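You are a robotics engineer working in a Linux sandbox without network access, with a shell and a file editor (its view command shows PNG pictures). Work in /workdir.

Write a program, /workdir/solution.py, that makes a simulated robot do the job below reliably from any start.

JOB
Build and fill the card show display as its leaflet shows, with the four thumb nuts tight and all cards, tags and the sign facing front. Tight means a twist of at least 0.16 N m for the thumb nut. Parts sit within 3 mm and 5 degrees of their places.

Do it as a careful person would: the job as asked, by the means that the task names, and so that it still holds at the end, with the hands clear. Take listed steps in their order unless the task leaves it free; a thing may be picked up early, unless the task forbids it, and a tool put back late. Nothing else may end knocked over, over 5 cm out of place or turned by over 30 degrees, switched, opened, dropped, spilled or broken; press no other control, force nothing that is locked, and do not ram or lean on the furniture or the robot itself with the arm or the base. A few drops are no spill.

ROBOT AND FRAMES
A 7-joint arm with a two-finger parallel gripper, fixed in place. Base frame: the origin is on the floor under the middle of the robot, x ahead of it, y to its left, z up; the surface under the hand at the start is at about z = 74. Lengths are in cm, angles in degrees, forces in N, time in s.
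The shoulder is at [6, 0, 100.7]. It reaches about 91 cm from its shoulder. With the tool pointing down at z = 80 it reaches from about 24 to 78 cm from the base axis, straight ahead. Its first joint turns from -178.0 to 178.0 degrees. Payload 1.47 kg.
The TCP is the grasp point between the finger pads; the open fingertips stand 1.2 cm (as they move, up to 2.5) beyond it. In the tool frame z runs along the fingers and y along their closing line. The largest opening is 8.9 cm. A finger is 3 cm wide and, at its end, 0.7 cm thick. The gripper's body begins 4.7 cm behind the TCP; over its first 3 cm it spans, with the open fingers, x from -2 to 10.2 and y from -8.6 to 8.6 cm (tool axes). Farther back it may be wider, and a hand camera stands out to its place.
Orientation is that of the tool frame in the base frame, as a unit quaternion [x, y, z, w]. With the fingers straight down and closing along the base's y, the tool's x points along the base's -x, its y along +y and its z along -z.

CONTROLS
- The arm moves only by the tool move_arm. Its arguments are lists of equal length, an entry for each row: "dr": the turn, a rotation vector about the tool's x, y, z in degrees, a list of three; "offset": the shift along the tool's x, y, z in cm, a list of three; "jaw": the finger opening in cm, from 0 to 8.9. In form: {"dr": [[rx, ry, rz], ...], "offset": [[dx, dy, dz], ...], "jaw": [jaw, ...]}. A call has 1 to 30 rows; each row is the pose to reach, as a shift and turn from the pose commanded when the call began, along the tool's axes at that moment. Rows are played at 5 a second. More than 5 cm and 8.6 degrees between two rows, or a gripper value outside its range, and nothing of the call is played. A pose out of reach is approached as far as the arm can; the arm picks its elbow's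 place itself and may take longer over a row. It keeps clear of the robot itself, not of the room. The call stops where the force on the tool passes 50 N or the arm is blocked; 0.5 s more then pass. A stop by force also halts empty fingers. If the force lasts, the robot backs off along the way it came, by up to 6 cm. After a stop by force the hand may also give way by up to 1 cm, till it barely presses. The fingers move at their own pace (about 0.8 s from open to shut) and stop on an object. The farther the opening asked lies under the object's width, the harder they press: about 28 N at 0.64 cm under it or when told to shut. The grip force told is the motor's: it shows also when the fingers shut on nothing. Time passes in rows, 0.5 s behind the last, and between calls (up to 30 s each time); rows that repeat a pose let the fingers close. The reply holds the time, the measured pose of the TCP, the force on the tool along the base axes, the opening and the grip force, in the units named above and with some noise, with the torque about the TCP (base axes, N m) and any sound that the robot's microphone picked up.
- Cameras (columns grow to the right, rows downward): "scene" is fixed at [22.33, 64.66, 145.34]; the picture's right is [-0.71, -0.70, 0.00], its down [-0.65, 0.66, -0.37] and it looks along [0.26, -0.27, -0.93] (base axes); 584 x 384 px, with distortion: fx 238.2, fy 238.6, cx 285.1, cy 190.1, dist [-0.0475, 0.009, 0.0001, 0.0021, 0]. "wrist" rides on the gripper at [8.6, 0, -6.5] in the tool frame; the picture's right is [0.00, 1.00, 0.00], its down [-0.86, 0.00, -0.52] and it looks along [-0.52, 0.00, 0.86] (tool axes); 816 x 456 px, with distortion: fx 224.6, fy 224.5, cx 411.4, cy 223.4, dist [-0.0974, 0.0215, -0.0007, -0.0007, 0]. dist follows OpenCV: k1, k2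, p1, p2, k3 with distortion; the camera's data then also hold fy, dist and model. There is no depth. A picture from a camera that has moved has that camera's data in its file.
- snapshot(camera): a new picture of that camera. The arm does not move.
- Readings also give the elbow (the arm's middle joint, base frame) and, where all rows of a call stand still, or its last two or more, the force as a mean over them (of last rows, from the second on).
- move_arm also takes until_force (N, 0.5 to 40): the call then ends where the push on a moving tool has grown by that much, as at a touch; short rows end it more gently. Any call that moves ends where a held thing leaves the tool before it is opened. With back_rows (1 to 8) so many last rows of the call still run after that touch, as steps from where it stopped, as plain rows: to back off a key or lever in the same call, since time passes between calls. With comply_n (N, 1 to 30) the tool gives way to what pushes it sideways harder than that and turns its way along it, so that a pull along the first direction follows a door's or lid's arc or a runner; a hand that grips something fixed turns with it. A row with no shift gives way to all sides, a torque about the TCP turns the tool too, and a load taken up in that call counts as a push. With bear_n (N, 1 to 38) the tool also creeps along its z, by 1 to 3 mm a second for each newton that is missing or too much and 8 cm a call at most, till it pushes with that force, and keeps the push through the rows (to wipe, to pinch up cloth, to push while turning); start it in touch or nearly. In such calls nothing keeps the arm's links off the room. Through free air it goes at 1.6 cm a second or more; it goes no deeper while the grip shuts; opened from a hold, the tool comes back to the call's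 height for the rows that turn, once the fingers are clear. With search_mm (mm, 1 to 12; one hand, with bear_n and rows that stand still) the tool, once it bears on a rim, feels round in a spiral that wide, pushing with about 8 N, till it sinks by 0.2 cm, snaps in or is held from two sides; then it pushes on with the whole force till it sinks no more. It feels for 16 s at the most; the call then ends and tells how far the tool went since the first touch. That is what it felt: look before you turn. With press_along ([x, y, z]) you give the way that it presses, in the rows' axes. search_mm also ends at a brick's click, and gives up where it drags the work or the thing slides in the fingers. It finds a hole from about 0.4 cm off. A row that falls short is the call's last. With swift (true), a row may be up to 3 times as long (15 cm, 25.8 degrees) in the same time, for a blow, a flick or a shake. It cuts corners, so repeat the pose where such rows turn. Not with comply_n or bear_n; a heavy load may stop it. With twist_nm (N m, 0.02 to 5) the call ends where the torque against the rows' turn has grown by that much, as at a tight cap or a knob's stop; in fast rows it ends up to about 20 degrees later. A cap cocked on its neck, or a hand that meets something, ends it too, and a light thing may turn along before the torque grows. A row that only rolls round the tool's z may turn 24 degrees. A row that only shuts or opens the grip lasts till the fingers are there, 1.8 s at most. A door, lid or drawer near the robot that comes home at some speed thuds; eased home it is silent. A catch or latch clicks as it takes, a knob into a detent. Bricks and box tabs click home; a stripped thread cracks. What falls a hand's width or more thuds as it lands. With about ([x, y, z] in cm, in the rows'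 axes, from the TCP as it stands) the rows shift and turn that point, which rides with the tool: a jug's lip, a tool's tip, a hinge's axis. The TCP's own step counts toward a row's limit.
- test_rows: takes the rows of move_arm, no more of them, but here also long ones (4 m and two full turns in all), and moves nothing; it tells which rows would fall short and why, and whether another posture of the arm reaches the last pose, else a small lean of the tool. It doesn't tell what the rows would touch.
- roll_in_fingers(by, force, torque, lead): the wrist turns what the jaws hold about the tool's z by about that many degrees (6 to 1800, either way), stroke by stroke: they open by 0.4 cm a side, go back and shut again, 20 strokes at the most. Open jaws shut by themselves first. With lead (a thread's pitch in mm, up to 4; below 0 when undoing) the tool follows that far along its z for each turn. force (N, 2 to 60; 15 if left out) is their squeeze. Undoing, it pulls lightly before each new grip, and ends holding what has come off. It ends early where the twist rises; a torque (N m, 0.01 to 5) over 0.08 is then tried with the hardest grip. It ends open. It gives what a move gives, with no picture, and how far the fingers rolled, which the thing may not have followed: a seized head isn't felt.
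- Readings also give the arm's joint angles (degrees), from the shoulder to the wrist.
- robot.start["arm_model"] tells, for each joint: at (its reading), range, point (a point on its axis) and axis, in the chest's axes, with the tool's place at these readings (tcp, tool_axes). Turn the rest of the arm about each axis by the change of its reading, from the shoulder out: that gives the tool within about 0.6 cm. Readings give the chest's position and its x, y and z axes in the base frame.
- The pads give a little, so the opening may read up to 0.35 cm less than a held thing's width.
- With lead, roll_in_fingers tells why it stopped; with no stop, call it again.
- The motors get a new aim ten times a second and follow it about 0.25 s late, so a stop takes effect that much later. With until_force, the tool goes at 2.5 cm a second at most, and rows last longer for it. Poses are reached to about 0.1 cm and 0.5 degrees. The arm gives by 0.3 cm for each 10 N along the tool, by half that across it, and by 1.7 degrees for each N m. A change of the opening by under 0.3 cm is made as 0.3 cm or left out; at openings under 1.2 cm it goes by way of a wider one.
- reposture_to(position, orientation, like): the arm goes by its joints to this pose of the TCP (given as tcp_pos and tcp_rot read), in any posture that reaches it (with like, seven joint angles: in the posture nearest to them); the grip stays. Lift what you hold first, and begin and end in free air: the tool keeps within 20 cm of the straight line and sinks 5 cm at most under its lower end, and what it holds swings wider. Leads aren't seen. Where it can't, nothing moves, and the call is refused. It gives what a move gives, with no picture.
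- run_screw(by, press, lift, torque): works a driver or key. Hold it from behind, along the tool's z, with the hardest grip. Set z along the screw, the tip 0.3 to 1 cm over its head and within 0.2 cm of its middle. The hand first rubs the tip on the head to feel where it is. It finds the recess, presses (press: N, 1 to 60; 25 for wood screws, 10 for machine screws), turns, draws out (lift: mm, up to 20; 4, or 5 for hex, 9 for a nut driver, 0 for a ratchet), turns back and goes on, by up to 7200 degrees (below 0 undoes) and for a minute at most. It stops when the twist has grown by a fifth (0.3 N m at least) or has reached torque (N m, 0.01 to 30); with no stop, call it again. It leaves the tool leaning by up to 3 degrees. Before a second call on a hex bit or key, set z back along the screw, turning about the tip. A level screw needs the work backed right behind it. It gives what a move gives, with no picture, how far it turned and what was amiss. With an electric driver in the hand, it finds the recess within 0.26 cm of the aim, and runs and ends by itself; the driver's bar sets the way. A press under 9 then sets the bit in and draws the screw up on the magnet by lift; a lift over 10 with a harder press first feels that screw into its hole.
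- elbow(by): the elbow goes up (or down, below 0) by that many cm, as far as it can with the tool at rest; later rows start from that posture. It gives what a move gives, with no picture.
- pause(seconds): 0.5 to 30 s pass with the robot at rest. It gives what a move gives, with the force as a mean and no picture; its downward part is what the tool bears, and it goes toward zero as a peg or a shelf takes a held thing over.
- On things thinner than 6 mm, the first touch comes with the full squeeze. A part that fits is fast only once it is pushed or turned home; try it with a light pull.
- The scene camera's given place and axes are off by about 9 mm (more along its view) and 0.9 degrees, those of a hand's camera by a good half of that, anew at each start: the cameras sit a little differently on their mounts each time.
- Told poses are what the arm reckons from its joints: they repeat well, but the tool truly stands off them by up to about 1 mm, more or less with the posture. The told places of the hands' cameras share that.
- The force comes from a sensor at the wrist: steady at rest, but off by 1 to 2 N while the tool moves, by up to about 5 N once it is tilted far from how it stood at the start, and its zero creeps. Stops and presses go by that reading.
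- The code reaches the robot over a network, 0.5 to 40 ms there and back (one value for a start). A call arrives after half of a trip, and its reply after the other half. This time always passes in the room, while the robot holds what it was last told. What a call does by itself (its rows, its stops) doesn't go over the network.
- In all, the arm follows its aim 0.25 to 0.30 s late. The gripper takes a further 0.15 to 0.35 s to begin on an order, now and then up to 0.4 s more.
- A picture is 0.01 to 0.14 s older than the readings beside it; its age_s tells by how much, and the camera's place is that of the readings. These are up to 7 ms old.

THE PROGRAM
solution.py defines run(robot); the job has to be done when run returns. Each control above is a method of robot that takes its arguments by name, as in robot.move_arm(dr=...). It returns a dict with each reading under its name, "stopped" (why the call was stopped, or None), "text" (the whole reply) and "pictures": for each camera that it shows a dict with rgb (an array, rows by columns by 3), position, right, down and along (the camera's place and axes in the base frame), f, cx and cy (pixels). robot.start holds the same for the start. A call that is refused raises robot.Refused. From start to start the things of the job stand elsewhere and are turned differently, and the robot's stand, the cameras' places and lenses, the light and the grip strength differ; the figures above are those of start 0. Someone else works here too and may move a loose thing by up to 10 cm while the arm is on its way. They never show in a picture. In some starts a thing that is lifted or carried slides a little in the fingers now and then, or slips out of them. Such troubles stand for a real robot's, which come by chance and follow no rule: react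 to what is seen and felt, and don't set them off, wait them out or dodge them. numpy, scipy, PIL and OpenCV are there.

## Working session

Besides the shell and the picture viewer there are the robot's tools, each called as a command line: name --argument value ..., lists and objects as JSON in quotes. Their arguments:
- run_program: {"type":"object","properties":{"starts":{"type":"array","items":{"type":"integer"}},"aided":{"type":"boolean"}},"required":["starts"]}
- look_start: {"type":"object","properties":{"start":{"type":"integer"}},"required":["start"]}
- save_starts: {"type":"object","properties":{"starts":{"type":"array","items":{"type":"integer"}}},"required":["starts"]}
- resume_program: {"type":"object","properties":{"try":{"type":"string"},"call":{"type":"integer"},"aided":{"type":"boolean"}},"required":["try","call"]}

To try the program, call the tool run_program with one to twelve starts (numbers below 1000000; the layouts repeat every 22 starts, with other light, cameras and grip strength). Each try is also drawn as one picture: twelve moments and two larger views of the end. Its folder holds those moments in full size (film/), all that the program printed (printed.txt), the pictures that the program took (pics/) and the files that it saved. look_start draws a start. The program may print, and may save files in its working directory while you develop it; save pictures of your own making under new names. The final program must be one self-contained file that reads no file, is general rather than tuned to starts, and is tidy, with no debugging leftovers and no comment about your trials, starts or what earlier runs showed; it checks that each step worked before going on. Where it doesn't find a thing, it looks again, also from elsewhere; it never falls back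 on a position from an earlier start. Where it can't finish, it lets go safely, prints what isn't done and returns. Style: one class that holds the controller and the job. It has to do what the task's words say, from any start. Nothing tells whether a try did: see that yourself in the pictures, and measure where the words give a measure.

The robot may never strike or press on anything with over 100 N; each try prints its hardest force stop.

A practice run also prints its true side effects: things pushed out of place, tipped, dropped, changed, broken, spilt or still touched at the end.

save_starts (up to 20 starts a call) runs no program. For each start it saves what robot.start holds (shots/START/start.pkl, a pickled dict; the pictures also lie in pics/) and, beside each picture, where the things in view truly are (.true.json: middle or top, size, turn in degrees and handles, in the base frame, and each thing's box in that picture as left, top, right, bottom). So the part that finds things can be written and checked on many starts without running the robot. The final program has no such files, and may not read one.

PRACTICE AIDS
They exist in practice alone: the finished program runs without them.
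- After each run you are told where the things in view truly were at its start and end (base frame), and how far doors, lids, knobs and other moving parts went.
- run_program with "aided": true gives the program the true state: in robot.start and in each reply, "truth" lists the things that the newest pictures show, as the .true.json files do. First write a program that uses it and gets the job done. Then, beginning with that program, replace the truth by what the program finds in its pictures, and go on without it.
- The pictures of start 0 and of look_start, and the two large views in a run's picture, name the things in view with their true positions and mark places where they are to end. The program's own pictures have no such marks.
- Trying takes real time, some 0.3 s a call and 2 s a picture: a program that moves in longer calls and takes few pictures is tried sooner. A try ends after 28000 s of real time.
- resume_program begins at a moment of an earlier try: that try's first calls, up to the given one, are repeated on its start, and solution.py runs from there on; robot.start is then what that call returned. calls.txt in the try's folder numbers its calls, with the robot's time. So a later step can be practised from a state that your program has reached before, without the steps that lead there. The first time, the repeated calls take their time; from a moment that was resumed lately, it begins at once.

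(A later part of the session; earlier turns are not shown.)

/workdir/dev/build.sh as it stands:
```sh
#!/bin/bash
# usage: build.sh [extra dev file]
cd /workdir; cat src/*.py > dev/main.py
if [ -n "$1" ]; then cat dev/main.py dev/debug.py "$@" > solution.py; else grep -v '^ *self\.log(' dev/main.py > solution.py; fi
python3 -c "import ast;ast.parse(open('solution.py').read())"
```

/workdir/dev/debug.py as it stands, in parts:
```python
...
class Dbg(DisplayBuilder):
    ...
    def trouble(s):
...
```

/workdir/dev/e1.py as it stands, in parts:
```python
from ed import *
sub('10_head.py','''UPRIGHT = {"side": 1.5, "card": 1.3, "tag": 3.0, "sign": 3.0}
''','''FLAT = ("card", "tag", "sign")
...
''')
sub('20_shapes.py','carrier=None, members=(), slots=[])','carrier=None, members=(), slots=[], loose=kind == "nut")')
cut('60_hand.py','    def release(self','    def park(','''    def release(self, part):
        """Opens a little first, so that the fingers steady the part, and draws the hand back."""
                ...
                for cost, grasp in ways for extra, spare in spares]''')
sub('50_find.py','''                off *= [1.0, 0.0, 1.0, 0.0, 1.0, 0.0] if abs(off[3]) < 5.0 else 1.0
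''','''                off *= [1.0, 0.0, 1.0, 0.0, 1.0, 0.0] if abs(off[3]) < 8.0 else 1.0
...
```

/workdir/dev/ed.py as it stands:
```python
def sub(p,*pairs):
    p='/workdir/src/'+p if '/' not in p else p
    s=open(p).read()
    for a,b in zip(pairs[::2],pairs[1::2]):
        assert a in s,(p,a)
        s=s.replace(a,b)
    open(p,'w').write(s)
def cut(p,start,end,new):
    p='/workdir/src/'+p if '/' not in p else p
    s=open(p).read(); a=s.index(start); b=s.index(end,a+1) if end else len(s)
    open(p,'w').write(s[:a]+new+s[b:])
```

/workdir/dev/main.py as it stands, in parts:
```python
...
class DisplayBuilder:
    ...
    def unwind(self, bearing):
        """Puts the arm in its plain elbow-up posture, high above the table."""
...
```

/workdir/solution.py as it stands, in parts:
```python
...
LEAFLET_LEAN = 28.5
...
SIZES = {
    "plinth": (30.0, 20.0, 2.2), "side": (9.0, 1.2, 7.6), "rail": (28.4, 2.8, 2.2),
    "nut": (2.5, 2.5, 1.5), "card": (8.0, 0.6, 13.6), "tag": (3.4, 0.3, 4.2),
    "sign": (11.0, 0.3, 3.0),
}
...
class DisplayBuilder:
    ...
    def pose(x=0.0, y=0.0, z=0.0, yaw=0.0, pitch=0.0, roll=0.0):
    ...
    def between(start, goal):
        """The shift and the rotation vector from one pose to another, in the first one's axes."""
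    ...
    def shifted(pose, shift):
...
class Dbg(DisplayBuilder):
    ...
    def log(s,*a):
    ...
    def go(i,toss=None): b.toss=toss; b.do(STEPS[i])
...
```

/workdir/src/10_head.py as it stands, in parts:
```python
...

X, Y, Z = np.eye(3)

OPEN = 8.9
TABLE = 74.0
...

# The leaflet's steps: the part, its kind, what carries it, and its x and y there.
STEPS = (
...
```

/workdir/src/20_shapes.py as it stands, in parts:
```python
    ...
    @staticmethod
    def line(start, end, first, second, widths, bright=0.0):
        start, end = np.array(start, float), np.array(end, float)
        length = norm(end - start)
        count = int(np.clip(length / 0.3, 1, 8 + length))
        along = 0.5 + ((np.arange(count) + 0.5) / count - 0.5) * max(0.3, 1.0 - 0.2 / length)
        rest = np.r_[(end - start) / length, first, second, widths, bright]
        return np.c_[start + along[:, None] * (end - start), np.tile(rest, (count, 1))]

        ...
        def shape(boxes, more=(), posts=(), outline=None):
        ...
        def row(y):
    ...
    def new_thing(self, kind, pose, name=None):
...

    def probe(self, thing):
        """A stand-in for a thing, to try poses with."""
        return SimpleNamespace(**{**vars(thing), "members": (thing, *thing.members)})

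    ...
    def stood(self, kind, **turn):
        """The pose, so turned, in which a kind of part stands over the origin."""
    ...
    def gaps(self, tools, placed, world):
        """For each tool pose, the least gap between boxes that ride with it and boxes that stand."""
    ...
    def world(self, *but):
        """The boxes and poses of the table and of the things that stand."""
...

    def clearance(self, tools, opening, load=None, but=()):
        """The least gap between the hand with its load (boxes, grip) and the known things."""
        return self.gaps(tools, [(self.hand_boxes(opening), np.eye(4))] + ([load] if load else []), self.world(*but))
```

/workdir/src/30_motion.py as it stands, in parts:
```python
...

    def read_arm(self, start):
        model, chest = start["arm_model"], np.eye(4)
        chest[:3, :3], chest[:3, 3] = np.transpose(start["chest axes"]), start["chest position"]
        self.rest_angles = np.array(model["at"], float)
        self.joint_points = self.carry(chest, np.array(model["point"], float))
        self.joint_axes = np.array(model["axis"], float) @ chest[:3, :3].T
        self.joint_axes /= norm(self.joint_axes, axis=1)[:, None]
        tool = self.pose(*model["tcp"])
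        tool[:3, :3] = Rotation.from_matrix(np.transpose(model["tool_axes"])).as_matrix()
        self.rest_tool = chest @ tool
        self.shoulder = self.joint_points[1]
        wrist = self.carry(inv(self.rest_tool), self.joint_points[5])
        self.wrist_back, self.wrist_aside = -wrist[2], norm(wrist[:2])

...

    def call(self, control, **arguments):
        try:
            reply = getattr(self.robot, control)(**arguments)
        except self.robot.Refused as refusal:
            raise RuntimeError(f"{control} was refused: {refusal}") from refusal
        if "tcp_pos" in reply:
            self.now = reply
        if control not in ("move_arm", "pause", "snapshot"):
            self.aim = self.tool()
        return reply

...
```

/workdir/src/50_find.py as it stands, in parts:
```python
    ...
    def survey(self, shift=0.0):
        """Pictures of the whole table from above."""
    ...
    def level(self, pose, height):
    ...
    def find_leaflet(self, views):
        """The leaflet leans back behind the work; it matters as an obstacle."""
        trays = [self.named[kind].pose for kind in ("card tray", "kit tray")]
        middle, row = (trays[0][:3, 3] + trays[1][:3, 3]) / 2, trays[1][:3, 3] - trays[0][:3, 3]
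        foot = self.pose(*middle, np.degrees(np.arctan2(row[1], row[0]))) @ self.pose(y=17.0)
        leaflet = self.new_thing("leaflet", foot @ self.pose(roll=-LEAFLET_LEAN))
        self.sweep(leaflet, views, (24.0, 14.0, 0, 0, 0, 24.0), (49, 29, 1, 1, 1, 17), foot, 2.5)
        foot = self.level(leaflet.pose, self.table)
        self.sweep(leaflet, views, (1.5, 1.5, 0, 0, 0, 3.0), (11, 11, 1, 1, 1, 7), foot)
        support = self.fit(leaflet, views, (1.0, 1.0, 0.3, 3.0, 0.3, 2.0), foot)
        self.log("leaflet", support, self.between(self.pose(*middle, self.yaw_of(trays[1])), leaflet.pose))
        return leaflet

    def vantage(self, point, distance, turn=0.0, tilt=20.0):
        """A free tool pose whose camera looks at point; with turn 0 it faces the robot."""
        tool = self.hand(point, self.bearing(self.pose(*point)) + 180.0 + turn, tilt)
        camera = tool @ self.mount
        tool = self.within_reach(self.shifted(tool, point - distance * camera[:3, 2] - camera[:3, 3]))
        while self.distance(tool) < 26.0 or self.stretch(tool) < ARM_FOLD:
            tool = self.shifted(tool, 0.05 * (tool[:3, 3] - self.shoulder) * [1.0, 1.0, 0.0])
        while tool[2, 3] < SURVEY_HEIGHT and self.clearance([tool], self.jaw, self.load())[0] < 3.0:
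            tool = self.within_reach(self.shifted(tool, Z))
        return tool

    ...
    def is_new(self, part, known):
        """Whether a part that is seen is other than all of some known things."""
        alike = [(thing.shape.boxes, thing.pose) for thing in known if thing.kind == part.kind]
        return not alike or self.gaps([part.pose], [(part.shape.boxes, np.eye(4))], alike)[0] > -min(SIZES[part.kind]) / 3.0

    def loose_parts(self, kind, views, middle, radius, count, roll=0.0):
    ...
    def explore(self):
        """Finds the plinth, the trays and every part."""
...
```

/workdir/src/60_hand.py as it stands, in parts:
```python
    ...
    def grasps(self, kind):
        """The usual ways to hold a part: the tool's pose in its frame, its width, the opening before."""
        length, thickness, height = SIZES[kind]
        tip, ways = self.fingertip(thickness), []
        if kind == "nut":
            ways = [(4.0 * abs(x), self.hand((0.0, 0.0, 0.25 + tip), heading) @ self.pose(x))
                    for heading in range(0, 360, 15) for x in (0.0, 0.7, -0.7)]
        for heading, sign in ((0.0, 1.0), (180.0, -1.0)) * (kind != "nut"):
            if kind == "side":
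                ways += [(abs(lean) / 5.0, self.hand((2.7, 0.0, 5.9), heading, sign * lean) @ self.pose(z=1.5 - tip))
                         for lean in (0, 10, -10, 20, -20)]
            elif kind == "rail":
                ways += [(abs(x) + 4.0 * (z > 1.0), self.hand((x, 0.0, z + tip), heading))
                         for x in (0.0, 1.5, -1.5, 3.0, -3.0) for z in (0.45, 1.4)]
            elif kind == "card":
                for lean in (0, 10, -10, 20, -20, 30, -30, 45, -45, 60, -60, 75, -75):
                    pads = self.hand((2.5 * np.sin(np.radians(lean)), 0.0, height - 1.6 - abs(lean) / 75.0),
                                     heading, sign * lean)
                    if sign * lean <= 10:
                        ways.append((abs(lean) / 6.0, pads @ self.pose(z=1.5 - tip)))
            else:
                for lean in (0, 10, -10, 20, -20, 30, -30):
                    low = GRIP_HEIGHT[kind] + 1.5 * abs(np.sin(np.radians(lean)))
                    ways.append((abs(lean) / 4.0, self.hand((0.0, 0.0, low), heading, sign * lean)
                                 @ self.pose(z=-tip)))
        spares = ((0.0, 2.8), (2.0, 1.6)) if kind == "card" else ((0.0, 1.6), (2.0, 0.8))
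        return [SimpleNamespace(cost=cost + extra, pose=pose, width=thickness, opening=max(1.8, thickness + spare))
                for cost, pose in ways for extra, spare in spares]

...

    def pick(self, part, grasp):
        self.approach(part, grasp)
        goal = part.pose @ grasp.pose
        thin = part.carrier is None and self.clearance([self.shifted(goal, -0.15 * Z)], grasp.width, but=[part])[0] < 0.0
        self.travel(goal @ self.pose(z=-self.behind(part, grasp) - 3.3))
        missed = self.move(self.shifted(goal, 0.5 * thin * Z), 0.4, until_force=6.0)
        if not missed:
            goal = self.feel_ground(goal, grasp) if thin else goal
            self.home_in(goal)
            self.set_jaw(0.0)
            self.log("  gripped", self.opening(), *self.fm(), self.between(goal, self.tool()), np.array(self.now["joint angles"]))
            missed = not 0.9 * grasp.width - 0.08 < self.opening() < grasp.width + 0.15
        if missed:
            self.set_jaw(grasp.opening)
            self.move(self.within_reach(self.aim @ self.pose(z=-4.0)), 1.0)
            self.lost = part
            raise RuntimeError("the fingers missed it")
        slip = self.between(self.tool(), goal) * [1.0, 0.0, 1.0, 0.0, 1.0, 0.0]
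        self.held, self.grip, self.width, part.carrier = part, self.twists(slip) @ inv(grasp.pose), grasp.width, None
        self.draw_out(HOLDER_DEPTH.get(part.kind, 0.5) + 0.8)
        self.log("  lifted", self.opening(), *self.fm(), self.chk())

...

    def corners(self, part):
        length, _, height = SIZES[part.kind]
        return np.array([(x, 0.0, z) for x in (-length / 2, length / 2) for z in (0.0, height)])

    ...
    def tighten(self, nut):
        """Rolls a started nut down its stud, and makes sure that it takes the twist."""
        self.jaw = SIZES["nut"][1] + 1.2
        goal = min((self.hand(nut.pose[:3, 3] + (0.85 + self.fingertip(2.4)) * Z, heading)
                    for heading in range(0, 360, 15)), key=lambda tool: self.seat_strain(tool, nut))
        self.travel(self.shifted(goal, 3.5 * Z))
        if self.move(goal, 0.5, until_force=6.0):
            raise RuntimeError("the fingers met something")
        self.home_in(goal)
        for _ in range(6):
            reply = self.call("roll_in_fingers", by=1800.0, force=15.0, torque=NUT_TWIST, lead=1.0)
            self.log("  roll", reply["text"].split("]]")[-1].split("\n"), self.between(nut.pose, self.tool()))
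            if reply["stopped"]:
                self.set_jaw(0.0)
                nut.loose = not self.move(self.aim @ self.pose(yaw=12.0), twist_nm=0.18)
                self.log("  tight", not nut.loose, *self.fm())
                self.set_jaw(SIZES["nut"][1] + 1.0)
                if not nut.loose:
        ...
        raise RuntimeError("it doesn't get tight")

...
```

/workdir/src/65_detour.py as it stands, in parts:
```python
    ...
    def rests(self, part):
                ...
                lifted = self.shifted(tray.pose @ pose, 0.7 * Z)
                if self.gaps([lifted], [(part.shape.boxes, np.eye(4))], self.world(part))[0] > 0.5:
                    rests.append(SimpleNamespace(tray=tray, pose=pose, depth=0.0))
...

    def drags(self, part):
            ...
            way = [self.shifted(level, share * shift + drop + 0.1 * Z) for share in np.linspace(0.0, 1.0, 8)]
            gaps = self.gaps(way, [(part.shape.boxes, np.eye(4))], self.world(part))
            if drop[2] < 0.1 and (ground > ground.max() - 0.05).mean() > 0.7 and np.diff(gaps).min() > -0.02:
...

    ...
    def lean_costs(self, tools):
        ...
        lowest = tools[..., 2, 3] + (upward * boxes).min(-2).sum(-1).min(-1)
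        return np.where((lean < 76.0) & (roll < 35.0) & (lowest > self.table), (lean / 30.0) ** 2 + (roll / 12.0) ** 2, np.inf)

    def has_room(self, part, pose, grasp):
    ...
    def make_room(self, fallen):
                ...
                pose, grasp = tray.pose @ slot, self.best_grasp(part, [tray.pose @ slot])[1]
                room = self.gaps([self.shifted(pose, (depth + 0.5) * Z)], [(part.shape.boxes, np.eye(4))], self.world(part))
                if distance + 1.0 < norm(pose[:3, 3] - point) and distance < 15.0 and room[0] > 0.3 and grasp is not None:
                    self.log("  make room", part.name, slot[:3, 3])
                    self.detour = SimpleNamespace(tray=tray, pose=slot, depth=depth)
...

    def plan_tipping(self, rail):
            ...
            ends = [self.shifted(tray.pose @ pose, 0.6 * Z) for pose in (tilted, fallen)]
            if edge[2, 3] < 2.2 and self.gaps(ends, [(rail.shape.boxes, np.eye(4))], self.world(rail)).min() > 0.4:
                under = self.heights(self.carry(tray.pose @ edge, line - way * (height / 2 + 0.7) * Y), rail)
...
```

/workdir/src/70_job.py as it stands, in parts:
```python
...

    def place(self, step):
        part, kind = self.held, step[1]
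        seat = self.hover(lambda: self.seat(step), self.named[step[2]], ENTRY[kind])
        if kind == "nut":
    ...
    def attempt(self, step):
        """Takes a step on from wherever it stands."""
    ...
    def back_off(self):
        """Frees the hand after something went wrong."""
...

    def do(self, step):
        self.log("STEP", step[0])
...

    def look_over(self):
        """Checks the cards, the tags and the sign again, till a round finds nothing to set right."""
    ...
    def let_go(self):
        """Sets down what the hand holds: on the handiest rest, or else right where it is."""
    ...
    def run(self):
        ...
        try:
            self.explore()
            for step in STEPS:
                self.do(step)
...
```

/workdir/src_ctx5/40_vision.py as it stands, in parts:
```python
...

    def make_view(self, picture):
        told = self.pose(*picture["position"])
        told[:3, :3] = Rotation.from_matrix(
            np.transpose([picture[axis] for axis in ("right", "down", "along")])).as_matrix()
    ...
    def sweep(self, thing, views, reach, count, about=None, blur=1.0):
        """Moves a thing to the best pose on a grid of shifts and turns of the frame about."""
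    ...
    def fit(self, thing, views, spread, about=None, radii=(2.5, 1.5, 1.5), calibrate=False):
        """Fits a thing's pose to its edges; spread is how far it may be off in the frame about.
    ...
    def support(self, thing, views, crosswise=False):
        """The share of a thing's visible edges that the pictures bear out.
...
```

```bash
cd /workdir; grep -e calibrate runs/033*/log.txt | cut -c10-150; awk '/STEP/{s=$3" "$4} / tap /{t=$0} / home /{print s, t}' runs/033_start139/log.txt | cut -c1-80 | head -24
```

```text
start133/log.txt:[67] calibrate [1.   0.98 0.98 0.99 0.91] [ 0.19  0.63 -1.17 -0.17  0.19 -0.69] [34.32 45.73 73.93]
start134/log.txt:[68] calibrate [0.95 0.9  0.96 0.91 0.93] [ 0.17 -0.04  1.03  0.24 -0.08  0.27] [45.8  35.64 73.94]
start135/log.txt:[50] calibrate [0.98 0.95 0.77 0.99 0.93] [ 0.1   0.53 -0.1   0.04  0.08  0.18] [45.54 36.55 74.05]
start136/log.txt:[50] calibrate [0.99 0.95 0.98 0.98 0.88] [ 0.13  0.   -0.27  0.01 -0.12 -0.29] [42.4  37.93 73.95]
start137/log.txt:[51] calibrate [0.97 0.98 0.99 0.99 0.98] [ 0.38  0.25  0.79  0.34  0.1  -0.28] [30.27 34.37 73.95]
start138/log.txt:[51] calibrate [0.94 0.94 0.23 0.98 0.94] [ 0.27  0.11 -0.1  -0.22  0.02 -0.02] [31.01 44.95 73.94]
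start138/log.txt:[112] calibrate [0.98 0.96 0.97 0.98 0.79] [ 0.28  0.12 -0.09 -0.14  0.02 -0.04] [31.07 44.97 73.96]
start139/log.txt:[51] calibrate [0.99 0.89 0.99 1.   0.97] [-0.08 -0.38 -0.85  0.27 -0.38  0.39] [26.96 40.93 74.01]
start140/log.txt:[49] calibrate [1.   1.   0.99 1.   0.98] [-0.42  0.    0.59 -0.06 -0.15 -0.41] [44.45  5.6  73.96]
start141/log.txt:[51] calibrate [0.99 0.99 0.98 0.98 0.89] [-0.03  0.03 -1.53 -0.12 -0.19 -0.06] [33.31 32.49 73.99]
start142/log.txt:[50] calibrate [1.   0.99 0.98 0.99 0.93] [-0.49 -0.26 -0.43  0.24 -0.34  0.26] [48.4  -0.52 73.99]
start143/log.txt:[49] calibrate [1.   0.99 1.   1.   0.93] [-0.29 -0.26 -0.11 -0.22  0.47  0.27] [44.08 -3.18 73.94]
start144/log.txt:[50] calibrate [0.99 0.9  0.98 0.98 1.  ] [-0.37  0.02  0.43 -0.11 -0.15  0.5 ] [35.   47.14 73.95]
left side [147]   tap [0.  0.1] -0.505
right side [226]   tap [0.12 0.  ] -0.486
lower rail [273]   tap [0. 0.] -0.567
lower left [343]   tap [-0.12  0.  ] -0.397
lower right [548]   tap [0. 0.] -0.4
upper rail [745]   tap [0. 0.] -0.564
upper left [837]   tap [-0.12  0.1 ] -0.398
upper right [1064]   tap [0.  0.1] -0.405
white tag [1324]   tap [-0.12  0.1 ] -0.572
pink tag [1466]   tap [-0.12  0.1 ] -0.571
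teal tag [1571]   tap [-0.12  0.  ] -0.472
sign  [1674]   tap [-0.12  0.  ] -0.134
blue card [1888]   tap [0. 0.] -0.556
red card [1959]   tap [0. 0.] -0.152
red card [1970]   tap [0.12 0.  ] -0.498
green card [2061]   tap [0. 0.] -0.596
yellow card [2133]   tap [0. 0.] -0.598
yellow card [2390]   tap [0. 0.] -0.505
yellow card [2493]   tap [0. 0.] -0.523
orange card [2577]   tap [-0.12  0.  ] -0.538
purple card [2688]   tap [0. 0.] -0.509
purple card [2921]   tap [0.   0.12] -0.49
purple card [3023]   tap [0. 0.] -0.557
```

```bash
cd /workdir; head -30 dev/leaf.py; head -30 dev/l2.py; ls view | head -40; cat dev/overview.txt | head -30
```

```text
import sys; sys.path.insert(0,'dev')
from cam import *
import glob
ims=[]
for k in (0,1,4,5):
    p=pickle.load(open(f'runs/004_start0/leaf{k}.pkl','rb'))['pictures']['wrist']
    ims.append(p['rgb'][...,::-1])
cv2.imwrite('view/a.png',np.vstack([np.hstack(ims[:2]),np.hstack(ims[2:])]))
from off import *
import glob
b=mk(0); ims=[]
for d in sorted(glob.glob('/workdir/runs/016*')):
    R=[]
    with open(d+'/rec.pkl','rb') as f:
        for _ in range(46): R.append(pickle.load(f))
    b=DisplayBuilder(Fake(R[0])); V=[]
    for c,_,r in R[1:]:
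        if isinstance(r,str): continue
        if 'tcp_pos' in r: b.now=r
        if c=='snapshot': V.append(b.make_view(r['pictures']['wrist'])); W=r['world']; b.mount_error=r['mount_error']
    P=[w[2] for w in W if w[0]=='leaflet'][0]
    x,z=np.meshgrid(np.arange(-21.2,21.2,.14),np.arange(30,0,-.14)); Q=b.carry(P,np.stack([x,0*x-.05,z],-1))
    def sc(v):
        uv=b.project(v,Q[::10,::10]); ok=(uv>0).all(-1)&(uv<[816,330]).all(-1); return ok.mean()**3*np.abs(np.cross(uv[1:,1:]-uv[:-1,1:],uv[1:,1:]-uv[1:,:-1]))[ok[1:,1:]&ok[:-1,1:]&ok[1:,:-1]].sum()
    v=max(V,key=sc); im=np.clip(b.sample(v.image,b.project(v,Q))[...,::-1],0,255).astype(np.uint8).copy(); cv2.putText(im,d[-3:],(2,14),0,.5,(0,0,255),1); ims.append(im)
sheet(ims,4)
a.png
b.png
c.png
scenes0.png
scenes1.png
START 0 tcp [46.55, 8.76, 100.05] cam [ 22.33  64.66 145.34] [ 0.2638 -0.2656 -0.9273] 238.2 (384, 584, 3) wf 224.6 chest [0.01, -0.01, 100.68]
    display plinth [40.2, 39.7, 75.1] [30.0, 20.0, 2.2] -72.0 0 [74.0, 76.2] {}
    slotted rail [68.0, 17.6, 76.0] [28.4, 2.8, 2.2] 45.0 0 [74.9, 77.1] {}
    slotted rail [71.0, 7.6, 75.8] [28.4, 2.8, 2.2] 27.0 7 [74.0, 77.7] {}
    stepped side [58.7, 17.0, 80.3] [1.2, 9.0, 10.8] -45.0 0 [74.9, 85.7] {}
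    stepped side [68.6, 26.9, 80.3] [1.2, 9.0, 10.8] -45.0 0 [74.9, 85.7] {}
    red card slab [17.7, 71.1, 81.7] [8.0, 0.6, 13.6] -45.0 0 [74.9, 88.5] {}
    blue card slab [8.0, 61.3, 81.7] [8.0, 0.6, 13.6] -45.0 0 [74.9, 88.5] {}
    yellow card slab [24.3, 77.6, 81.7] [8.0, 0.6, 13.6] -45.0 0 [74.9, 88.5] {}
    green card slab [14.5, 67.8, 81.7] [8.0, 0.6, 13.6] -45.0 0 [74.9, 88.5] {}
    purple card slab [21.0, 74.3, 81.7] [8.0, 0.6, 13.6] -45.0 0 [74.9, 88.5] {}
    orange card slab [11.2, 64.6, 81.7] [8.0, 0.6, 13.6] -45.0 0 [74.9, 88.5] {}
    white price tag [20.7, 57.1, 77.0] [3.4, 0.3, 4.2] -45.0 0 [74.9, 79.1] {}
    pink price tag [25.0, 61.3, 77.0] [3.4, 0.3, 4.2] -45.0 0 [74.9, 79.1] {}
    teal price tag [16.5, 52.8, 77.0] [3.4, 0.3, 4.2] -45.0 0 [74.9, 79.1] {}
    display sign [30.5, 67.1, 76.4] [11.0, 0.3, 3.0] -45.0 0 [74.9, 77.9] {}
    thumb nut [52.0, 19.4, 75.6] [2.5, 2.5, 1.5] 135.0 0 [74.9, 76.4] {}
START 1 tcp [44.62, 29.32, 100.82] cam [ 21.64  64.52 129.4 ] [-0.2818 -0.3709 -0.8849] 212.3 (384, 584, 3) wf 224.6 chest [-0.03, 0.0, 100.69]
    display plinth [34.4, 45.8, 75.1] [30.0, 20.0, 2.2] -46.0 0 [74.0, 76.2] {}
    slotted rail [55.9, 18.8, 76.0] [28.4, 2.8, 2.2] 43.0 0 [74.9, 77.1] {}
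    slotted rail [59.7, 14.7, 76.0] [28.4, 2.8, 2.2] 43.0 0 [74.9, 77.1] {}
    stepped side [46.6, 18.4, 80.3] [1.2, 9.0, 10.8] -47.0 0 [74.9, 85.7] {}
    stepped side [56.8, 28.0, 80.3] [1.2, 9.0, 10.8] -47.0 0 [74.9, 85.7] {}
    red card slab [8.8, 72.5, 81.7] [8.0, 0.6, 13.6] -47.0 0 [74.9, 88.5] {}
    blue card slab [-1.3, 63.0, 81.7] [8.0, 0.6, 13.6] -47.0 0 [74.9, 88.5] {}
    yellow card slab [15.4, 78.8, 81.7] [8.0, 0.6, 13.6] -47.0 0 [74.9, 88.5] {}
    green card slab [5.4, 69.3, 81.7] [8.0, 0.6, 13.6] -47.0 0 [74.9, 88.5] {}
    purple card slab [12.1, 75.7, 81.7] [8.0, 0.6, 13.6] -47.0 0 [74.9, 88.5] {}
    orange card slab [2.1, 66.2, 81.7] [8.0, 0.6, 13.6] -47.0 0 [74.9, 88.5] {}
    white price tag [11.3, 58.4, 77.0] [3.4, 0.3, 4.2] -47.0 0 [74.9, 79.1] {}
```

```bash
cd /workdir/dev; sed -e "s/runs\/016\*/runs\/033*/" l2.py > /tmp/l3.py; cp /tmp/l3.py l3.py; python3 l3.py 2>&1 | tail -3
```

```text
/workdir/dev/l3.py:16: DeprecationWarning: Arrays of 2-dimensional vectors are deprecated. Use arrays of 3-dimensional vectors instead. (deprecated in NumPy 2.0)
  uv=b.project(v,Q[::10,::10]); ok=(uv>0).all(-1)&(uv<[816,330]).all(-1); return ok.mean()**3*np.abs(np.cross(uv[1:,1:]-uv[:-1,1:],uv[1:,1:]-uv[1:,:-1]))[ok[1:,1:]&ok[:-1,1:]&ok[1:,:-1]].sum()
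```

View /workdir/view/a.png

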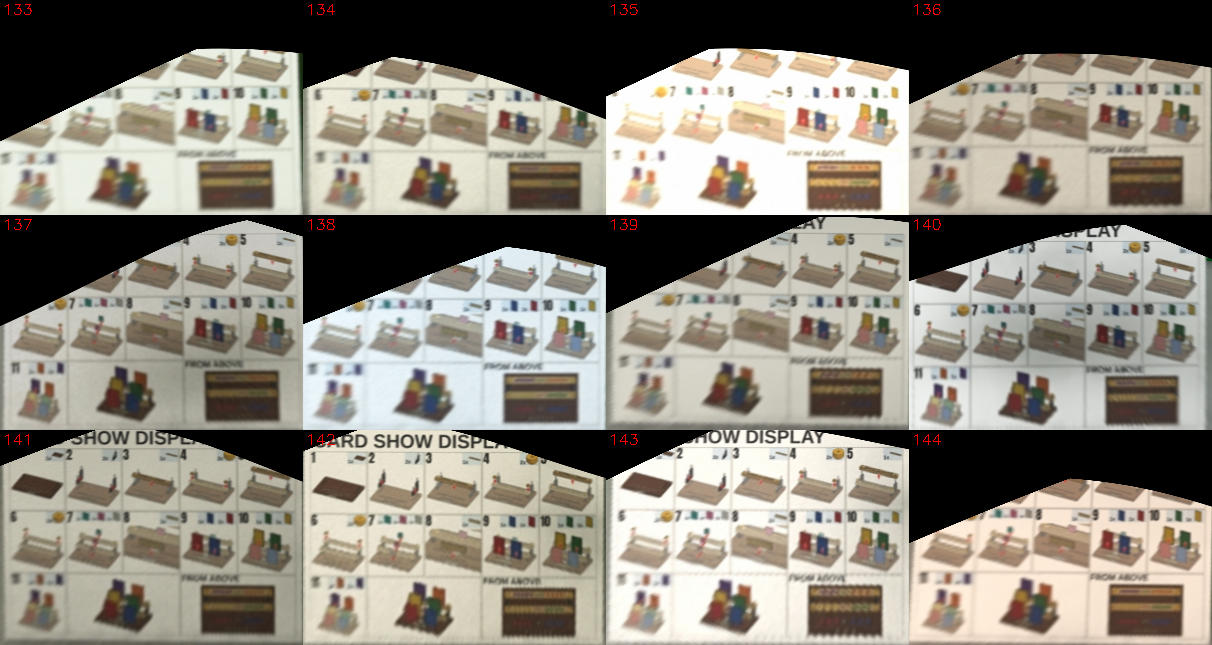

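```bash
cd /workdir; dev/build.sh; cat > dev/lint.py <<'E'
import ast,re,builtins
src=open('/workdir/solution.py').read(); T=ast.parse(src)
loads={n.id for n in ast.walk(T) if isinstance(n,ast.Name) and isinstance(n.ctx,ast.Load)}
attrs={n.attr for n in ast.walk(T) if isinstance(n,ast.Attribute) and isinstance(n.ctx,ast.Load)}
glob=set(dir(builtins))
for n in T.body:
    if isinstance(n,ast.Assign):
        for t in ast.walk(n.targets[0]):
            if isinstance(t,ast.Name):
                glob.add(t.id)
                if t.id not in loads: print('unused const',t.id)
    if isinstance(n,(ast.Import,ast.ImportFrom)):
        for a in n.names:
            glob.add(a.asname or a.name)
            if (a.asname or a.name) not in loads: print('unused import',a.name)
    if isinstance(n,(ast.ClassDef,ast.FunctionDef)): glob.add(n.name)
C=[n for n in T.body if isinstance(n,ast.ClassDef)][0]
meths={f.name for f in C.body if isinstance(f,ast.FunctionDef)}
sets={n.attr for n in ast.walk(C) if isinstance(n,ast.Attribute) and isinstance(n.ctx,ast.Store) and isinstance(n.value,ast.Name) and n.value.id=='self'}
for n in ast.walk(C):
    if isinstance(n,ast.Attribute) and isinstance(n.value,ast.Name) and n.value.id=='self' and n.attr not in meths|sets: print('unknown attr',n.attr,n.lineno)
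for a in sets-attrs: print('unused attr',a)
for f in C.body:
    if not isinstance(f,ast.FunctionDef): continue
    if f.name not in attrs and f.name!='__init__': print('unused method',f.name)
    L={n.id for n in ast.walk(f) if isinstance(n,ast.Name) and isinstance(n.ctx,ast.Load)}
    S={n.id for n in ast.walk(f) if isinstance(n,ast.Name) and isinstance(n.ctx,ast.Store)}|{n.arg for n in ast.walk(f) if isinstance(n,ast.arg)}|{n.name for n in ast.walk(f) if isinstance(n,(ast.FunctionDef,ast.ExceptHandler)) and n is not f}
    for v in S-L-{'_',None}: print('unused',f.name,v)
    for v in L-S-glob: print('undefined',f.name,v)
    if not ast.get_docstring(f) and len(f.body)>3: print('no doc',f.name)
for i,l in enumerate(src.split('\n'),1):
    if len(l)>120: print('long',i,len(l),l.strip()[:60])
    if l!=l.rstrip(): print('trailing',i)
print(len(src.split('\n')),'lines;',len(re.findall(r'\n\n\n    ',src)),'double blanks')
E
python3 dev/lint.py
```

```text
no doc __init__
no doc pose
no doc line
no doc box_edges
no doc side_edges
unused probe self
no doc read_arm
no doc call
no doc make_view
unused find_leaflet support
unused grasps length
no doc pick
unused corners self
no doc place
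long 998 124 return not alike or self.gaps([part.pose], [(part.shape.boxe
long 1465 121 thin = part.carrier is None and self.clearance([self.shifted
long 1872 127 return np.where((lean < 76.0) & (roll < 35.0) & (lowest > se
long 1942 124 room = self.gaps([self.shifted(pose, (depth + 0.5) * Z)], [(
long 1943 122 if distance + 1.0 < norm(pose[:3, 3] - point) and distance <
2111 lines; 1 double blanks
```

```bash
cd /workdir; grep -h ' leaflet ' runs/028*/log.txt runs/033*/log.txt | cut -c1-100; grep -n -B3 -A3 'finding a part that fell' dev/main.py | head -12
```

```text
[19] leaflet 0.421 [ -2.54  23.99   0.2  -28.66   2.65 -11.79]
[20] leaflet 0.764 [  0.37  24.54   0.54 -31.     0.67  -2.58]
[19] leaflet 0.972 [  1.44  23.31  -0.65 -28.8    0.16  -0.88]
[20] leaflet 0.612 [  4.72  22.52   0.5  -29.9    1.66  -2.13]
[20] leaflet 0.504 [  2.3   22.48   0.21 -29.73   0.94  -7.26]
[19] leaflet 0.745 [  4.    23.94   0.44 -29.18  -2.36   7.88]
[19] leaflet 0.664 [  2.49  20.39  -0.13 -29.99   2.42 -10.49]
[19] leaflet 0.722 [ -8.41  24.14   0.57 -29.42  -2.49   7.71]
[19] leaflet 0.803 [ -9.82  22.6    0.58 -29.85   1.05  -5.25]
[19] leaflet 0.669 [ -0.25  22.77   0.3  -29.85   1.68  -5.69]
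[19] leaflet 0.661 [ -8.03  24.48   0.63 -29.63   3.47 -12.88]
[43] leaflet 0.601 [  7.76  19.65   0.58 -32.11  -1.2    4.12]
[42] leaflet 0.5 [-11.71  23.25   0.39 -31.88   1.51  -3.76]
[42] leaflet 0.758 [ -1.8   23.41   1.25 -31.12   1.49  -6.37]
[19] leaflet 0.989 [-10.16  20.87   0.26 -30.27   1.82  -4.97]
[19] leaflet 0.896 [-10.42  23.53   0.17 -29.71   1.79  -8.38]
[19] leaflet 0.525 [ -7.    19.5   -0.   -28.21   2.49  -8.74]
[18] leaflet 0.874 [ -2.97  18.23  -0.09 -29.68  -1.23   3.32]
[19] leaflet 0.773 [ -3.74  20.39   0.28 -29.86   1.81  -8.15]
[18] leaflet 0.724 [ -5.12  23.32   1.06 -30.15  -0.87   2.61]
[20] leaflet 0.566 [  3.96  18.88   0.05 -30.51   0.28   1.17]
[19] leaflet 0.742 [  4.64  24.5    0.61 -30.     0.19  -1.56]
[19] leaflet 0.721 [ -3.15  23.95  -0.15 -28.8    3.27 -11.12]
[18] leaflet 0.599 [  0.64  24.87  -0.57 -26.69   0.88  -2.04]
1108-                self.log(kind, self.support(part, views), self.between(self.named["kit tray"].pose, part.pose), part.pose[:3, 3])
1109-
1110-
1111:    # ------------------------------------------------------------------ finding a part that fell
1112-
1113-    @staticmethod
1114-    def hue(colours):
```

```bash
cd /workdir; cat > /tmp/e.py <<'E'
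import sys; sys.path.insert(0,'/workdir/dev')
from ed import *
cut('50_find.py','        foot = self.pose(*middle, np.degrees(np.arctan2(row[1]','    def vantage(','''        behind = self.pose(*middle, np.degrees(np.arctan2(row[1], row[0]))) @ self.pose(y=17.0)
        for shift in (0.0, 20.0, -20.0):
            views = views + (self.survey(shift) if shift else [])
            leaflet = self.new_thing("leaflet", behind @ self.pose(roll=-LEAFLET_LEAN))
            self.sweep(leaflet, views, (24.0, 14.0, 0, 0, 0, 24.0), (49, 29, 1, 1, 1, 17), behind, 2.5)
            foot = self.level(leaflet.pose, self.table)
            self.sweep(leaflet, views, (1.5, 1.5, 0, 0, 0, 3.0), (11, 11, 1, 1, 1, 7), foot)
            if self.fit(leaflet, views, (1.0, 1.0, 0.3, 3.0, 0.3, 2.0), foot) > 0.35:
                break
        self.log("leaflet", self.support(leaflet, views), self.between(behind, leaflet.pose))
        return leaflet

''')
sub('50_find.py','''        return not alike or self.gaps([part.pose], [(part.shape.boxes, np.eye(4))], alike)[0] > -min(SIZES[part.kind]) / 3.0
''','''        return not alike or self.room(part, [part.pose], alike)[0] > -min(SIZES[part.kind]) / 3.0
''')
sub('20_shapes.py','''    def clearance(self, tools''','''    def room(self, part, poses, world=None):
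        """The least gap between a part, at each of some poses, and the other things."""
        return self.gaps(poses, [(part.shape.boxes, np.eye(4))], world or self.world(part))

    def clearance(self, tools''','''    def probe(self, thing):''','''    @staticmethod
    def probe(thing):''','''    def line(start, end, first, second, widths, bright=0.0):
''','''    def line(start, end, first, second, widths, bright=0.0):
        """Samples along a straight edge."""
''')
sub('60_hand.py','length, thickness, height = SIZES[kind]\n        tip, ways','_, thickness, height = SIZES[kind]\n        tip, ways',
'''    def corners(self, part):''','''    @staticmethod
    def corners(part):''',
'''        thin = part.carrier is None and self.clearance([self.shifted(goal, -0.15 * Z)], grasp.width, but=[part])[0] < 0.0
''','''        under = self.clearance([self.shifted(goal, -0.15 * Z)], grasp.width, but=[part])[0]
        thin = part.carrier is None and under < 0.0
''','''    def pick(self, part, grasp):
''','''    def pick(self, part, grasp):
        """Grips a part and lifts it; the opening tells whether the fingers have it."""
''')
sub('65_detour.py','''        return np.where((lean < 76.0) & (roll < 35.0) & (lowest > self.table), (lean / 30.0) ** 2 + (roll / 12.0) ** 2, np.inf)
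''','''        possible = (lean < 76.0) & (roll < 35.0) & (lowest > self.table)
        return np.where(possible, (lean / 30.0) ** 2 + (roll / 12.0) ** 2, np.inf)
''','''                room = self.gaps([self.shifted(pose, (depth + 0.5) * Z)], [(part.shape.boxes, np.eye(4))], self.world(part))
                if distance + 1.0 < norm(pose[:3, 3] - point) and distance < 15.0 and room[0] > 0.3 and grasp is not None:
''','''                free = self.room(part, [self.shifted(pose, (depth + 0.5) * Z)])[0] > 0.3
                if distance < min(15.0, norm(pose[:3, 3] - point) - 1.0) and free and grasp is not None:
''','self.gaps([lifted], [(part.shape.boxes, np.eye(4))], self.world(part))[0]','self.room(part, [lifted])[0]',
'self.gaps(way, [(part.shape.boxes, np.eye(4))], self.world(part))','self.room(part, way)',
'self.gaps(ends, [(rail.shape.boxes, np.eye(4))], self.world(rail))','self.room(rail, ends)')
sub('30_motion.py','''    def read_arm(self, start):
''','''    def read_arm(self, start):
        """Takes the arm's joints and axes from its model."""
''','''    def call(self, control, **arguments):
''','''    def call(self, control, **arguments):
        """Uses one of the robot's controls and keeps its readings."""
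''')
sub('40_vision.py','''    def make_view(self, picture):
''','''    def make_view(self, picture):
        """A picture with its camera, its noise level and the hand as it then stood."""
''')
sub('70_job.py','''    def place(self, step):
''','''    def place(self, step):
        """Puts the held part in its seat and lets go."""
''')
sub('55_lost.py','\n    # ------------------------------------------------------------------ finding a part that fell','    # ------------------------------------------------------------------ finding a part that fell')
E
python3 /tmp/e.py; dev/build.sh; python3 dev/lint.py; tail -c 300 solution.py; grep -n -B2 'finding a part that fell' solution.py; cat dev/r1.py; cat dev/r4.py
```

```text
no doc __init__
no doc pose
no doc box_edges
no doc side_edges
2127 lines; 0 double blanks
)}." if undone else "The display is built and filled.")
        with contextlib.suppress(RuntimeError):
            if self.held is not None:
                self.let_go()
        with contextlib.suppress(RuntimeError):
            self.unwind(25.0)


def run(robot):
    DisplayBuilder(robot).run()
1112-                self.add_thing(part)
1113-
1114:    # ------------------------------------------------------------------ finding a part that fell
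def run(robot):
    b=Dbg(robot)
    try: b.run()
    except Exception: b.log('FAIL',traceback.format_exc()); print(traceback.format_exc()[-100:])
import re
def run(robot):
    b=Dbg(robot); m=re.search(r'start(\d+)',os.getcwd()); b.seed=n=int(m[1]) if m else int(abs(robot.start['tcp_pos'][0])*100)
    sg=(-1)**(n//4); T={}
    if n%4==0: T={n//4%2:(.3,0,.8*sg,0,-4*sg,0,0), 6:(2,0,0,0,0,40,0)}
    if n%4==1: T={3:(1.5,0,0,0,0,45,0),4:(4,0,0,0,20,35,0),5:(2,0,1,0,15,0,8), 12+n//4%6:(.3,0,.8*sg,0,-3*sg,0,0)}
    if n%4==2: T={14+n//4%4:(.5,0,.9*sg,0,-2*sg,0,3)}
    if n%4==3: T={1-n//4%2:(.8,0,.7*sg,0,3*sg,0,4), 7:(3,0,0,0,0,35,0), 12+n//4%2:(1,0,.8*sg,0,2*sg,0,0)}
    b.log('SEED',n,T)
    try:
        b.explore(); b.save('explored')
        for i,st in enumerate(STEPS): b.toss=T.get(i); b.do(st); b.save(st[0].replace(' ','_'))
        b.log('TILTS',b.tilts())
        for st in STEPS[8:]: b.do(st)
        b.log('END',b.tilts(),[t.name for t in b.things if t.loose]); exp(b)
    except Exception: b.log('FAIL',traceback.format_exc()); print(traceback.format_exc()[-100:])
```

```bash
cd /workdir; cat > /tmp/e.py <<'E'
import sys; sys.path.insert(0,'/workdir/dev')
from ed import *
cut('70_job.py','    def do(self, step):','    def look_over(','''    def persist(self, task, action):
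        """Carries out an action; where it goes wrong, backs off and takes it up again."""
        for tries in range(10):
            try:
                if tries:
                    self.back_off()
                return action()
            except TROUBLES as trouble:
                self.log("RETRY", repr(trouble) if type(trouble) is RuntimeError else traceback.format_exc(), self.trouble())
                reason = trouble
        raise RuntimeError(f"{task}, {reason}")

    def do(self, step):
        self.log("STEP", step[0])
        self.persist(f"at the {step[0]}", lambda: self.attempt(step))

''')
sub('70_job.py','            self.explore()\n','            self.persist("while looking round", self.explore)\n',
'''        with contextlib.suppress(RuntimeError):
            if self.held is not None:
                self.let_go()
        with contextlib.suppress(RuntimeError):''','''        with contextlib.suppress(*TROUBLES):
            if self.held is not None:
                self.let_go()
        with contextlib.suppress(*TROUBLES):''','''            with contextlib.suppress(RuntimeError):
                if self.held''','''            with contextlib.suppress(*TROUBLES):
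                if self.held''')
sub('10_head.py','''X, Y, Z = np.eye(3)
''','''X, Y, Z = np.eye(3)
TROUBLES = (RuntimeError, ValueError, LookupError)
''')
sub('50_find.py','''        self.unwind(25.0)
        for shift''','''        self.things, self.named, self.table, self.mount_error = [], {}, TABLE, np.eye(4)
        self.unwind(25.0)
        for shift''')
E
python3 /tmp/e.py; sed -i 's/self.log("RETRY", repr(trouble) if/self.log("RETRY", str(trouble) if/' src/70_job.py; dev/build.sh; python3 dev/lint.py; sed -n 1,100p src/10_head.py | sed -n 18,66p
```

```text
no doc __init__
no doc pose
no doc box_edges
no doc side_edges
2133 lines; 0 double blanks

X, Y, Z = np.eye(3)
TROUBLES = (RuntimeError, ValueError, LookupError)

OPEN = 8.9
TABLE = 74.0
SURVEY_HEIGHT = 110.0
ARM_SPAN = 64.0
ARM_FOLD = 24.0
STEEP = 35.0
TRAY_TOP = 0.9
LEAFLET_LEAN = 28.5
PLINTH_TOP = 2.2
RIM_ASIDE = {"side": 0.8, "nut": 0.55, "card": 0.7, "tag": 0.7, "sign": 0.7}
NUT_START = 0.5
NUT_TWIST = 0.22
FLAT = ("card", "tag", "sign")
PLAY = 0.12
GOOD_LEAN = {"card": 1.15, "tag": 2.6, "sign": 1.7}
LEAN_LIMIT = {"card": 2.1, "tag": 3.8, "sign": 3.2}
RESTING_LEAN = {"card": 0.1, "tag": 1.1, "sign": 1.1}
GRIP_HEIGHT = {"tag": 1.7, "sign": 1.5}
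ENTRY = {"side": 1.4, "rail": 3.2, "nut": 1.0, "card": 1.6, "tag": 1.0, "sign": 1.0}
TAPS = sorted(itertools.product(0.12 * np.arange(5, -6, -1), (0.0, 0.1, -0.1, 0.2, -0.2)),
              key=lambda tap: np.hypot(tap[0] / 0.15, tap[1] / 0.1))
RAIL_TAPS = sorted(itertools.product(0.12 * np.arange(3, -4, -1), (0.0, 0.1, -0.1), (0.0, 0.4, -0.4)),
                   key=lambda tap: norm(np.divide(tap, (0.15, 0.1, 0.38))))[:25]
EDGE_TAPS = [(0.0, 0.12 * step) for step in sorted(range(-4, 5), key=abs)]
HOME = {"rail": 1.0, "nut": NUT_START + 0.25}
LYING = {"nut": (0.0, 48.0, 90.0, 180.0), "rail": (0.0, 90.0, -90.0, 180.0)}
GRIP_AXES = {"side": (0, 1), "rail": (1,), "nut": (0,), "card": (0, 1), "tag": (0, 1, 2), "sign": (1, 2)}
CORES = {"nut": ((-1.25, -0.5, 0.5), (1.25, 0.5, 1.5)), "side": ((1.5, -0.6, 3.6), (4.5, 0.6, 7.6))}
PRINT = {"tag": ((0.35, 0.85), (0.0, 0.0)), "sign": ((0.48, 0.88), (0.0, 0.0)),
         "card": ((0.05, 0.95), (0.66, 0.8))}
HOLDER_DEPTH = {"side": 1.2, "card": 1.6, "tag": 1.2, "sign": 1.2}

SIZES = {
    "plinth": (30.0, 20.0, 2.2), "side": (9.0, 1.2, 7.6), "rail": (28.4, 2.8, 2.2),
    "nut": (2.5, 2.5, 1.5), "card": (8.0, 0.6, 13.6), "tag": (3.4, 0.3, 4.2),
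    "sign": (11.0, 0.3, 3.0),
}
FINGER_EDGES = (
    ((1.4, 0.25, -0.03), (1.4, 0.85, -0.03), (0, 0, 1)),
    ((-1.1, 0.0, -0.15), (1.0, 0.0, -0.17), (0, -1, 0)),
    ((-1.42, 0.0, -0.4), (-1.42, 0.0, -3.4), (0, -1, 0)),
    ((1.4, 0.84, -0.2), (1.4, 0.84, -1.5), (0, 1, 0)),
    ((1.4, 0.94, -2.0), (1.4, 0.95, -3.8), (0, 1, 0)),
)
STATIONS = ("plinth", "card tray", "kit tray")
```

```bash
cd /workdir; cat > /tmp/e.py <<'E'
import sys; sys.path.insert(0,'/workdir/dev')
from ed import *
cut('10_head.py','OPEN = 8.9\n','# The leaflet\'s steps','''# The robot. Span and fold bound the wrist's distance from the shoulder.
OPEN = 8.9
ARM_SPAN = 64.0
ARM_FOLD = 24.0
STEEP = 35.0
SURVEY_HEIGHT = 110.0
FINGER_EDGES = (
    ((1.4, 0.25, -0.03), (1.4, 0.85, -0.03), (0, 0, 1)),
    ((-1.1, 0.0, -0.15), (1.0, 0.0, -0.17), (0, -1, 0)),
    ((-1.42, 0.0, -0.4), (-1.42, 0.0, -3.4), (0, -1, 0)),
    ((1.4, 0.84, -0.2), (1.4, 0.84, -1.5), (0, 1, 0)),
    ((1.4, 0.94, -2.0), (1.4, 0.95, -3.8), (0, 1, 0)),
)

# The kit's measures. Holders are places on the trays; print spans shares of a part's height, front and back.
TABLE = 74.0
TRAY_TOP = 0.9
PLINTH_TOP = 2.2
LEAFLET_LEAN = 28.5
STATIONS = ("plinth", "card tray", "kit tray")
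FLAT = ("card", "tag", "sign")
SIZES = {
    "plinth": (30.0, 20.0, 2.2), "side": (9.0, 1.2, 7.6), "rail": (28.4, 2.8, 2.2),
    "nut": (2.5, 2.5, 1.5), "card": (8.0, 0.6, 13.6), "tag": (3.4, 0.3, 4.2), "sign": (11.0, 0.3, 3.0),
}
STUDS = ((-3.0, 3.6), (3.0, 7.6))
STUD_LENGTH = 3.2
STUD_SPAN = 12.8
HOLDERS = {
    "card": [(-6.2, -11.5 + 4.6 * i) for i in range(6)], "tag": [(5.8, -11.5 + 6.0 * i) for i in range(3)],
    "sign": [(5.6, 8.5)], "side": [(-2.0, -7.0), (-2.0, 7.0)],
}
HOLDER_DEPTH = {"side": 1.2, "card": 1.6, "tag": 1.2, "sign": 1.2}
COLOURS = {
    "red card": (135, 48, 43), "blue card": (37, 47, 85), "yellow card": (149, 127, 29),
    "green card": (49, 102, 55), "purple card": (85, 55, 115), "orange card": (128, 73, 35),
    "teal tag": (65, 115, 95), "pink tag": (183, 115, 125), "white tag": (178, 168, 152),
    "sign": (178, 165, 124), "side": (42, 38, 32), "rail": (138, 120, 82), "nut": (141, 112, 48),
}
PRINT = {"tag": ((0.35, 0.85), (0.0, 0.0)), "sign": ((0.48, 0.88), (0.0, 0.0)), "card": ((0.05, 0.95), (0.66, 0.8))}

# Taking hold: the fingertips' height, the axes and boxes that the jaws may span, and how far a part may lie rolled.
GRIP_HEIGHT = {"tag": 1.7, "sign": 1.5}
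GRIP_AXES = {"side": (0, 1), "rail": (1,), "nut": (0,), "card": (0, 1), "tag": (0, 1, 2), "sign": (1, 2)}
CORES = {"nut": ((-1.25, -0.5, 0.5), (1.25, 0.5, 1.5)), "side": ((1.5, -0.6, 3.6), (4.5, 0.6, 7.6))}
LYING = {"nut": (0.0, 48.0, 90.0, 180.0), "rail": (0.0, 90.0, -90.0, 180.0)}

# Fitting in: how high over its seat a part meets its slot or stud, how low it counts as home, and where to feel.
ENTRY = {"side": 1.4, "rail": 3.2, "nut": 1.0, "card": 1.6, "tag": 1.0, "sign": 1.0}
HOME = {"rail": 1.0, "nut": 0.75}
RIM_ASIDE = {"side": 0.8, "nut": 0.55, "card": 0.7, "tag": 0.7, "sign": 0.7}
TAPS = sorted(itertools.product(0.12 * np.arange(5, -6, -1), (0.0, 0.1, -0.1, 0.2, -0.2)),
              key=lambda tap: np.hypot(tap[0] / 0.15, tap[1] / 0.1))
RAIL_TAPS = sorted(itertools.product(0.12 * np.arange(3, -4, -1), (0.0, 0.1, -0.1), (0.0, 0.4, -0.4)),
                   key=lambda tap: norm(np.divide(tap, (0.15, 0.1, 0.38))))[:25]
EDGE_TAPS = [(0.0, 0.12 * step) for step in sorted(range(-4, 5), key=abs)]
NUT_TWIST = 0.22
PROOF_TWIST = 0.18

# The slots' play lets flat parts lean: where they are left, what is good, and what will still do.
PLAY = 0.12
RESTING_LEAN = {"card": 0.1, "tag": 1.1, "sign": 1.1}
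GOOD_LEAN = {"card": 1.15, "tag": 2.6, "sign": 1.7}
LEAN_LIMIT = {"card": 2.1, "tag": 3.8, "sign": 3.2}

''')
sub('60_hand.py','twist_nm=0.18','twist_nm=PROOF_TWIST')
E
python3 /tmp/e.py; dev/build.sh; python3 dev/lint.py; cp solution.py dev/clean_037.py; dev/build.sh dev/r1.py
```

```text
no doc __init__
no doc pose
no doc box_edges
no doc side_edges
2139 lines; 0 double blanks
```

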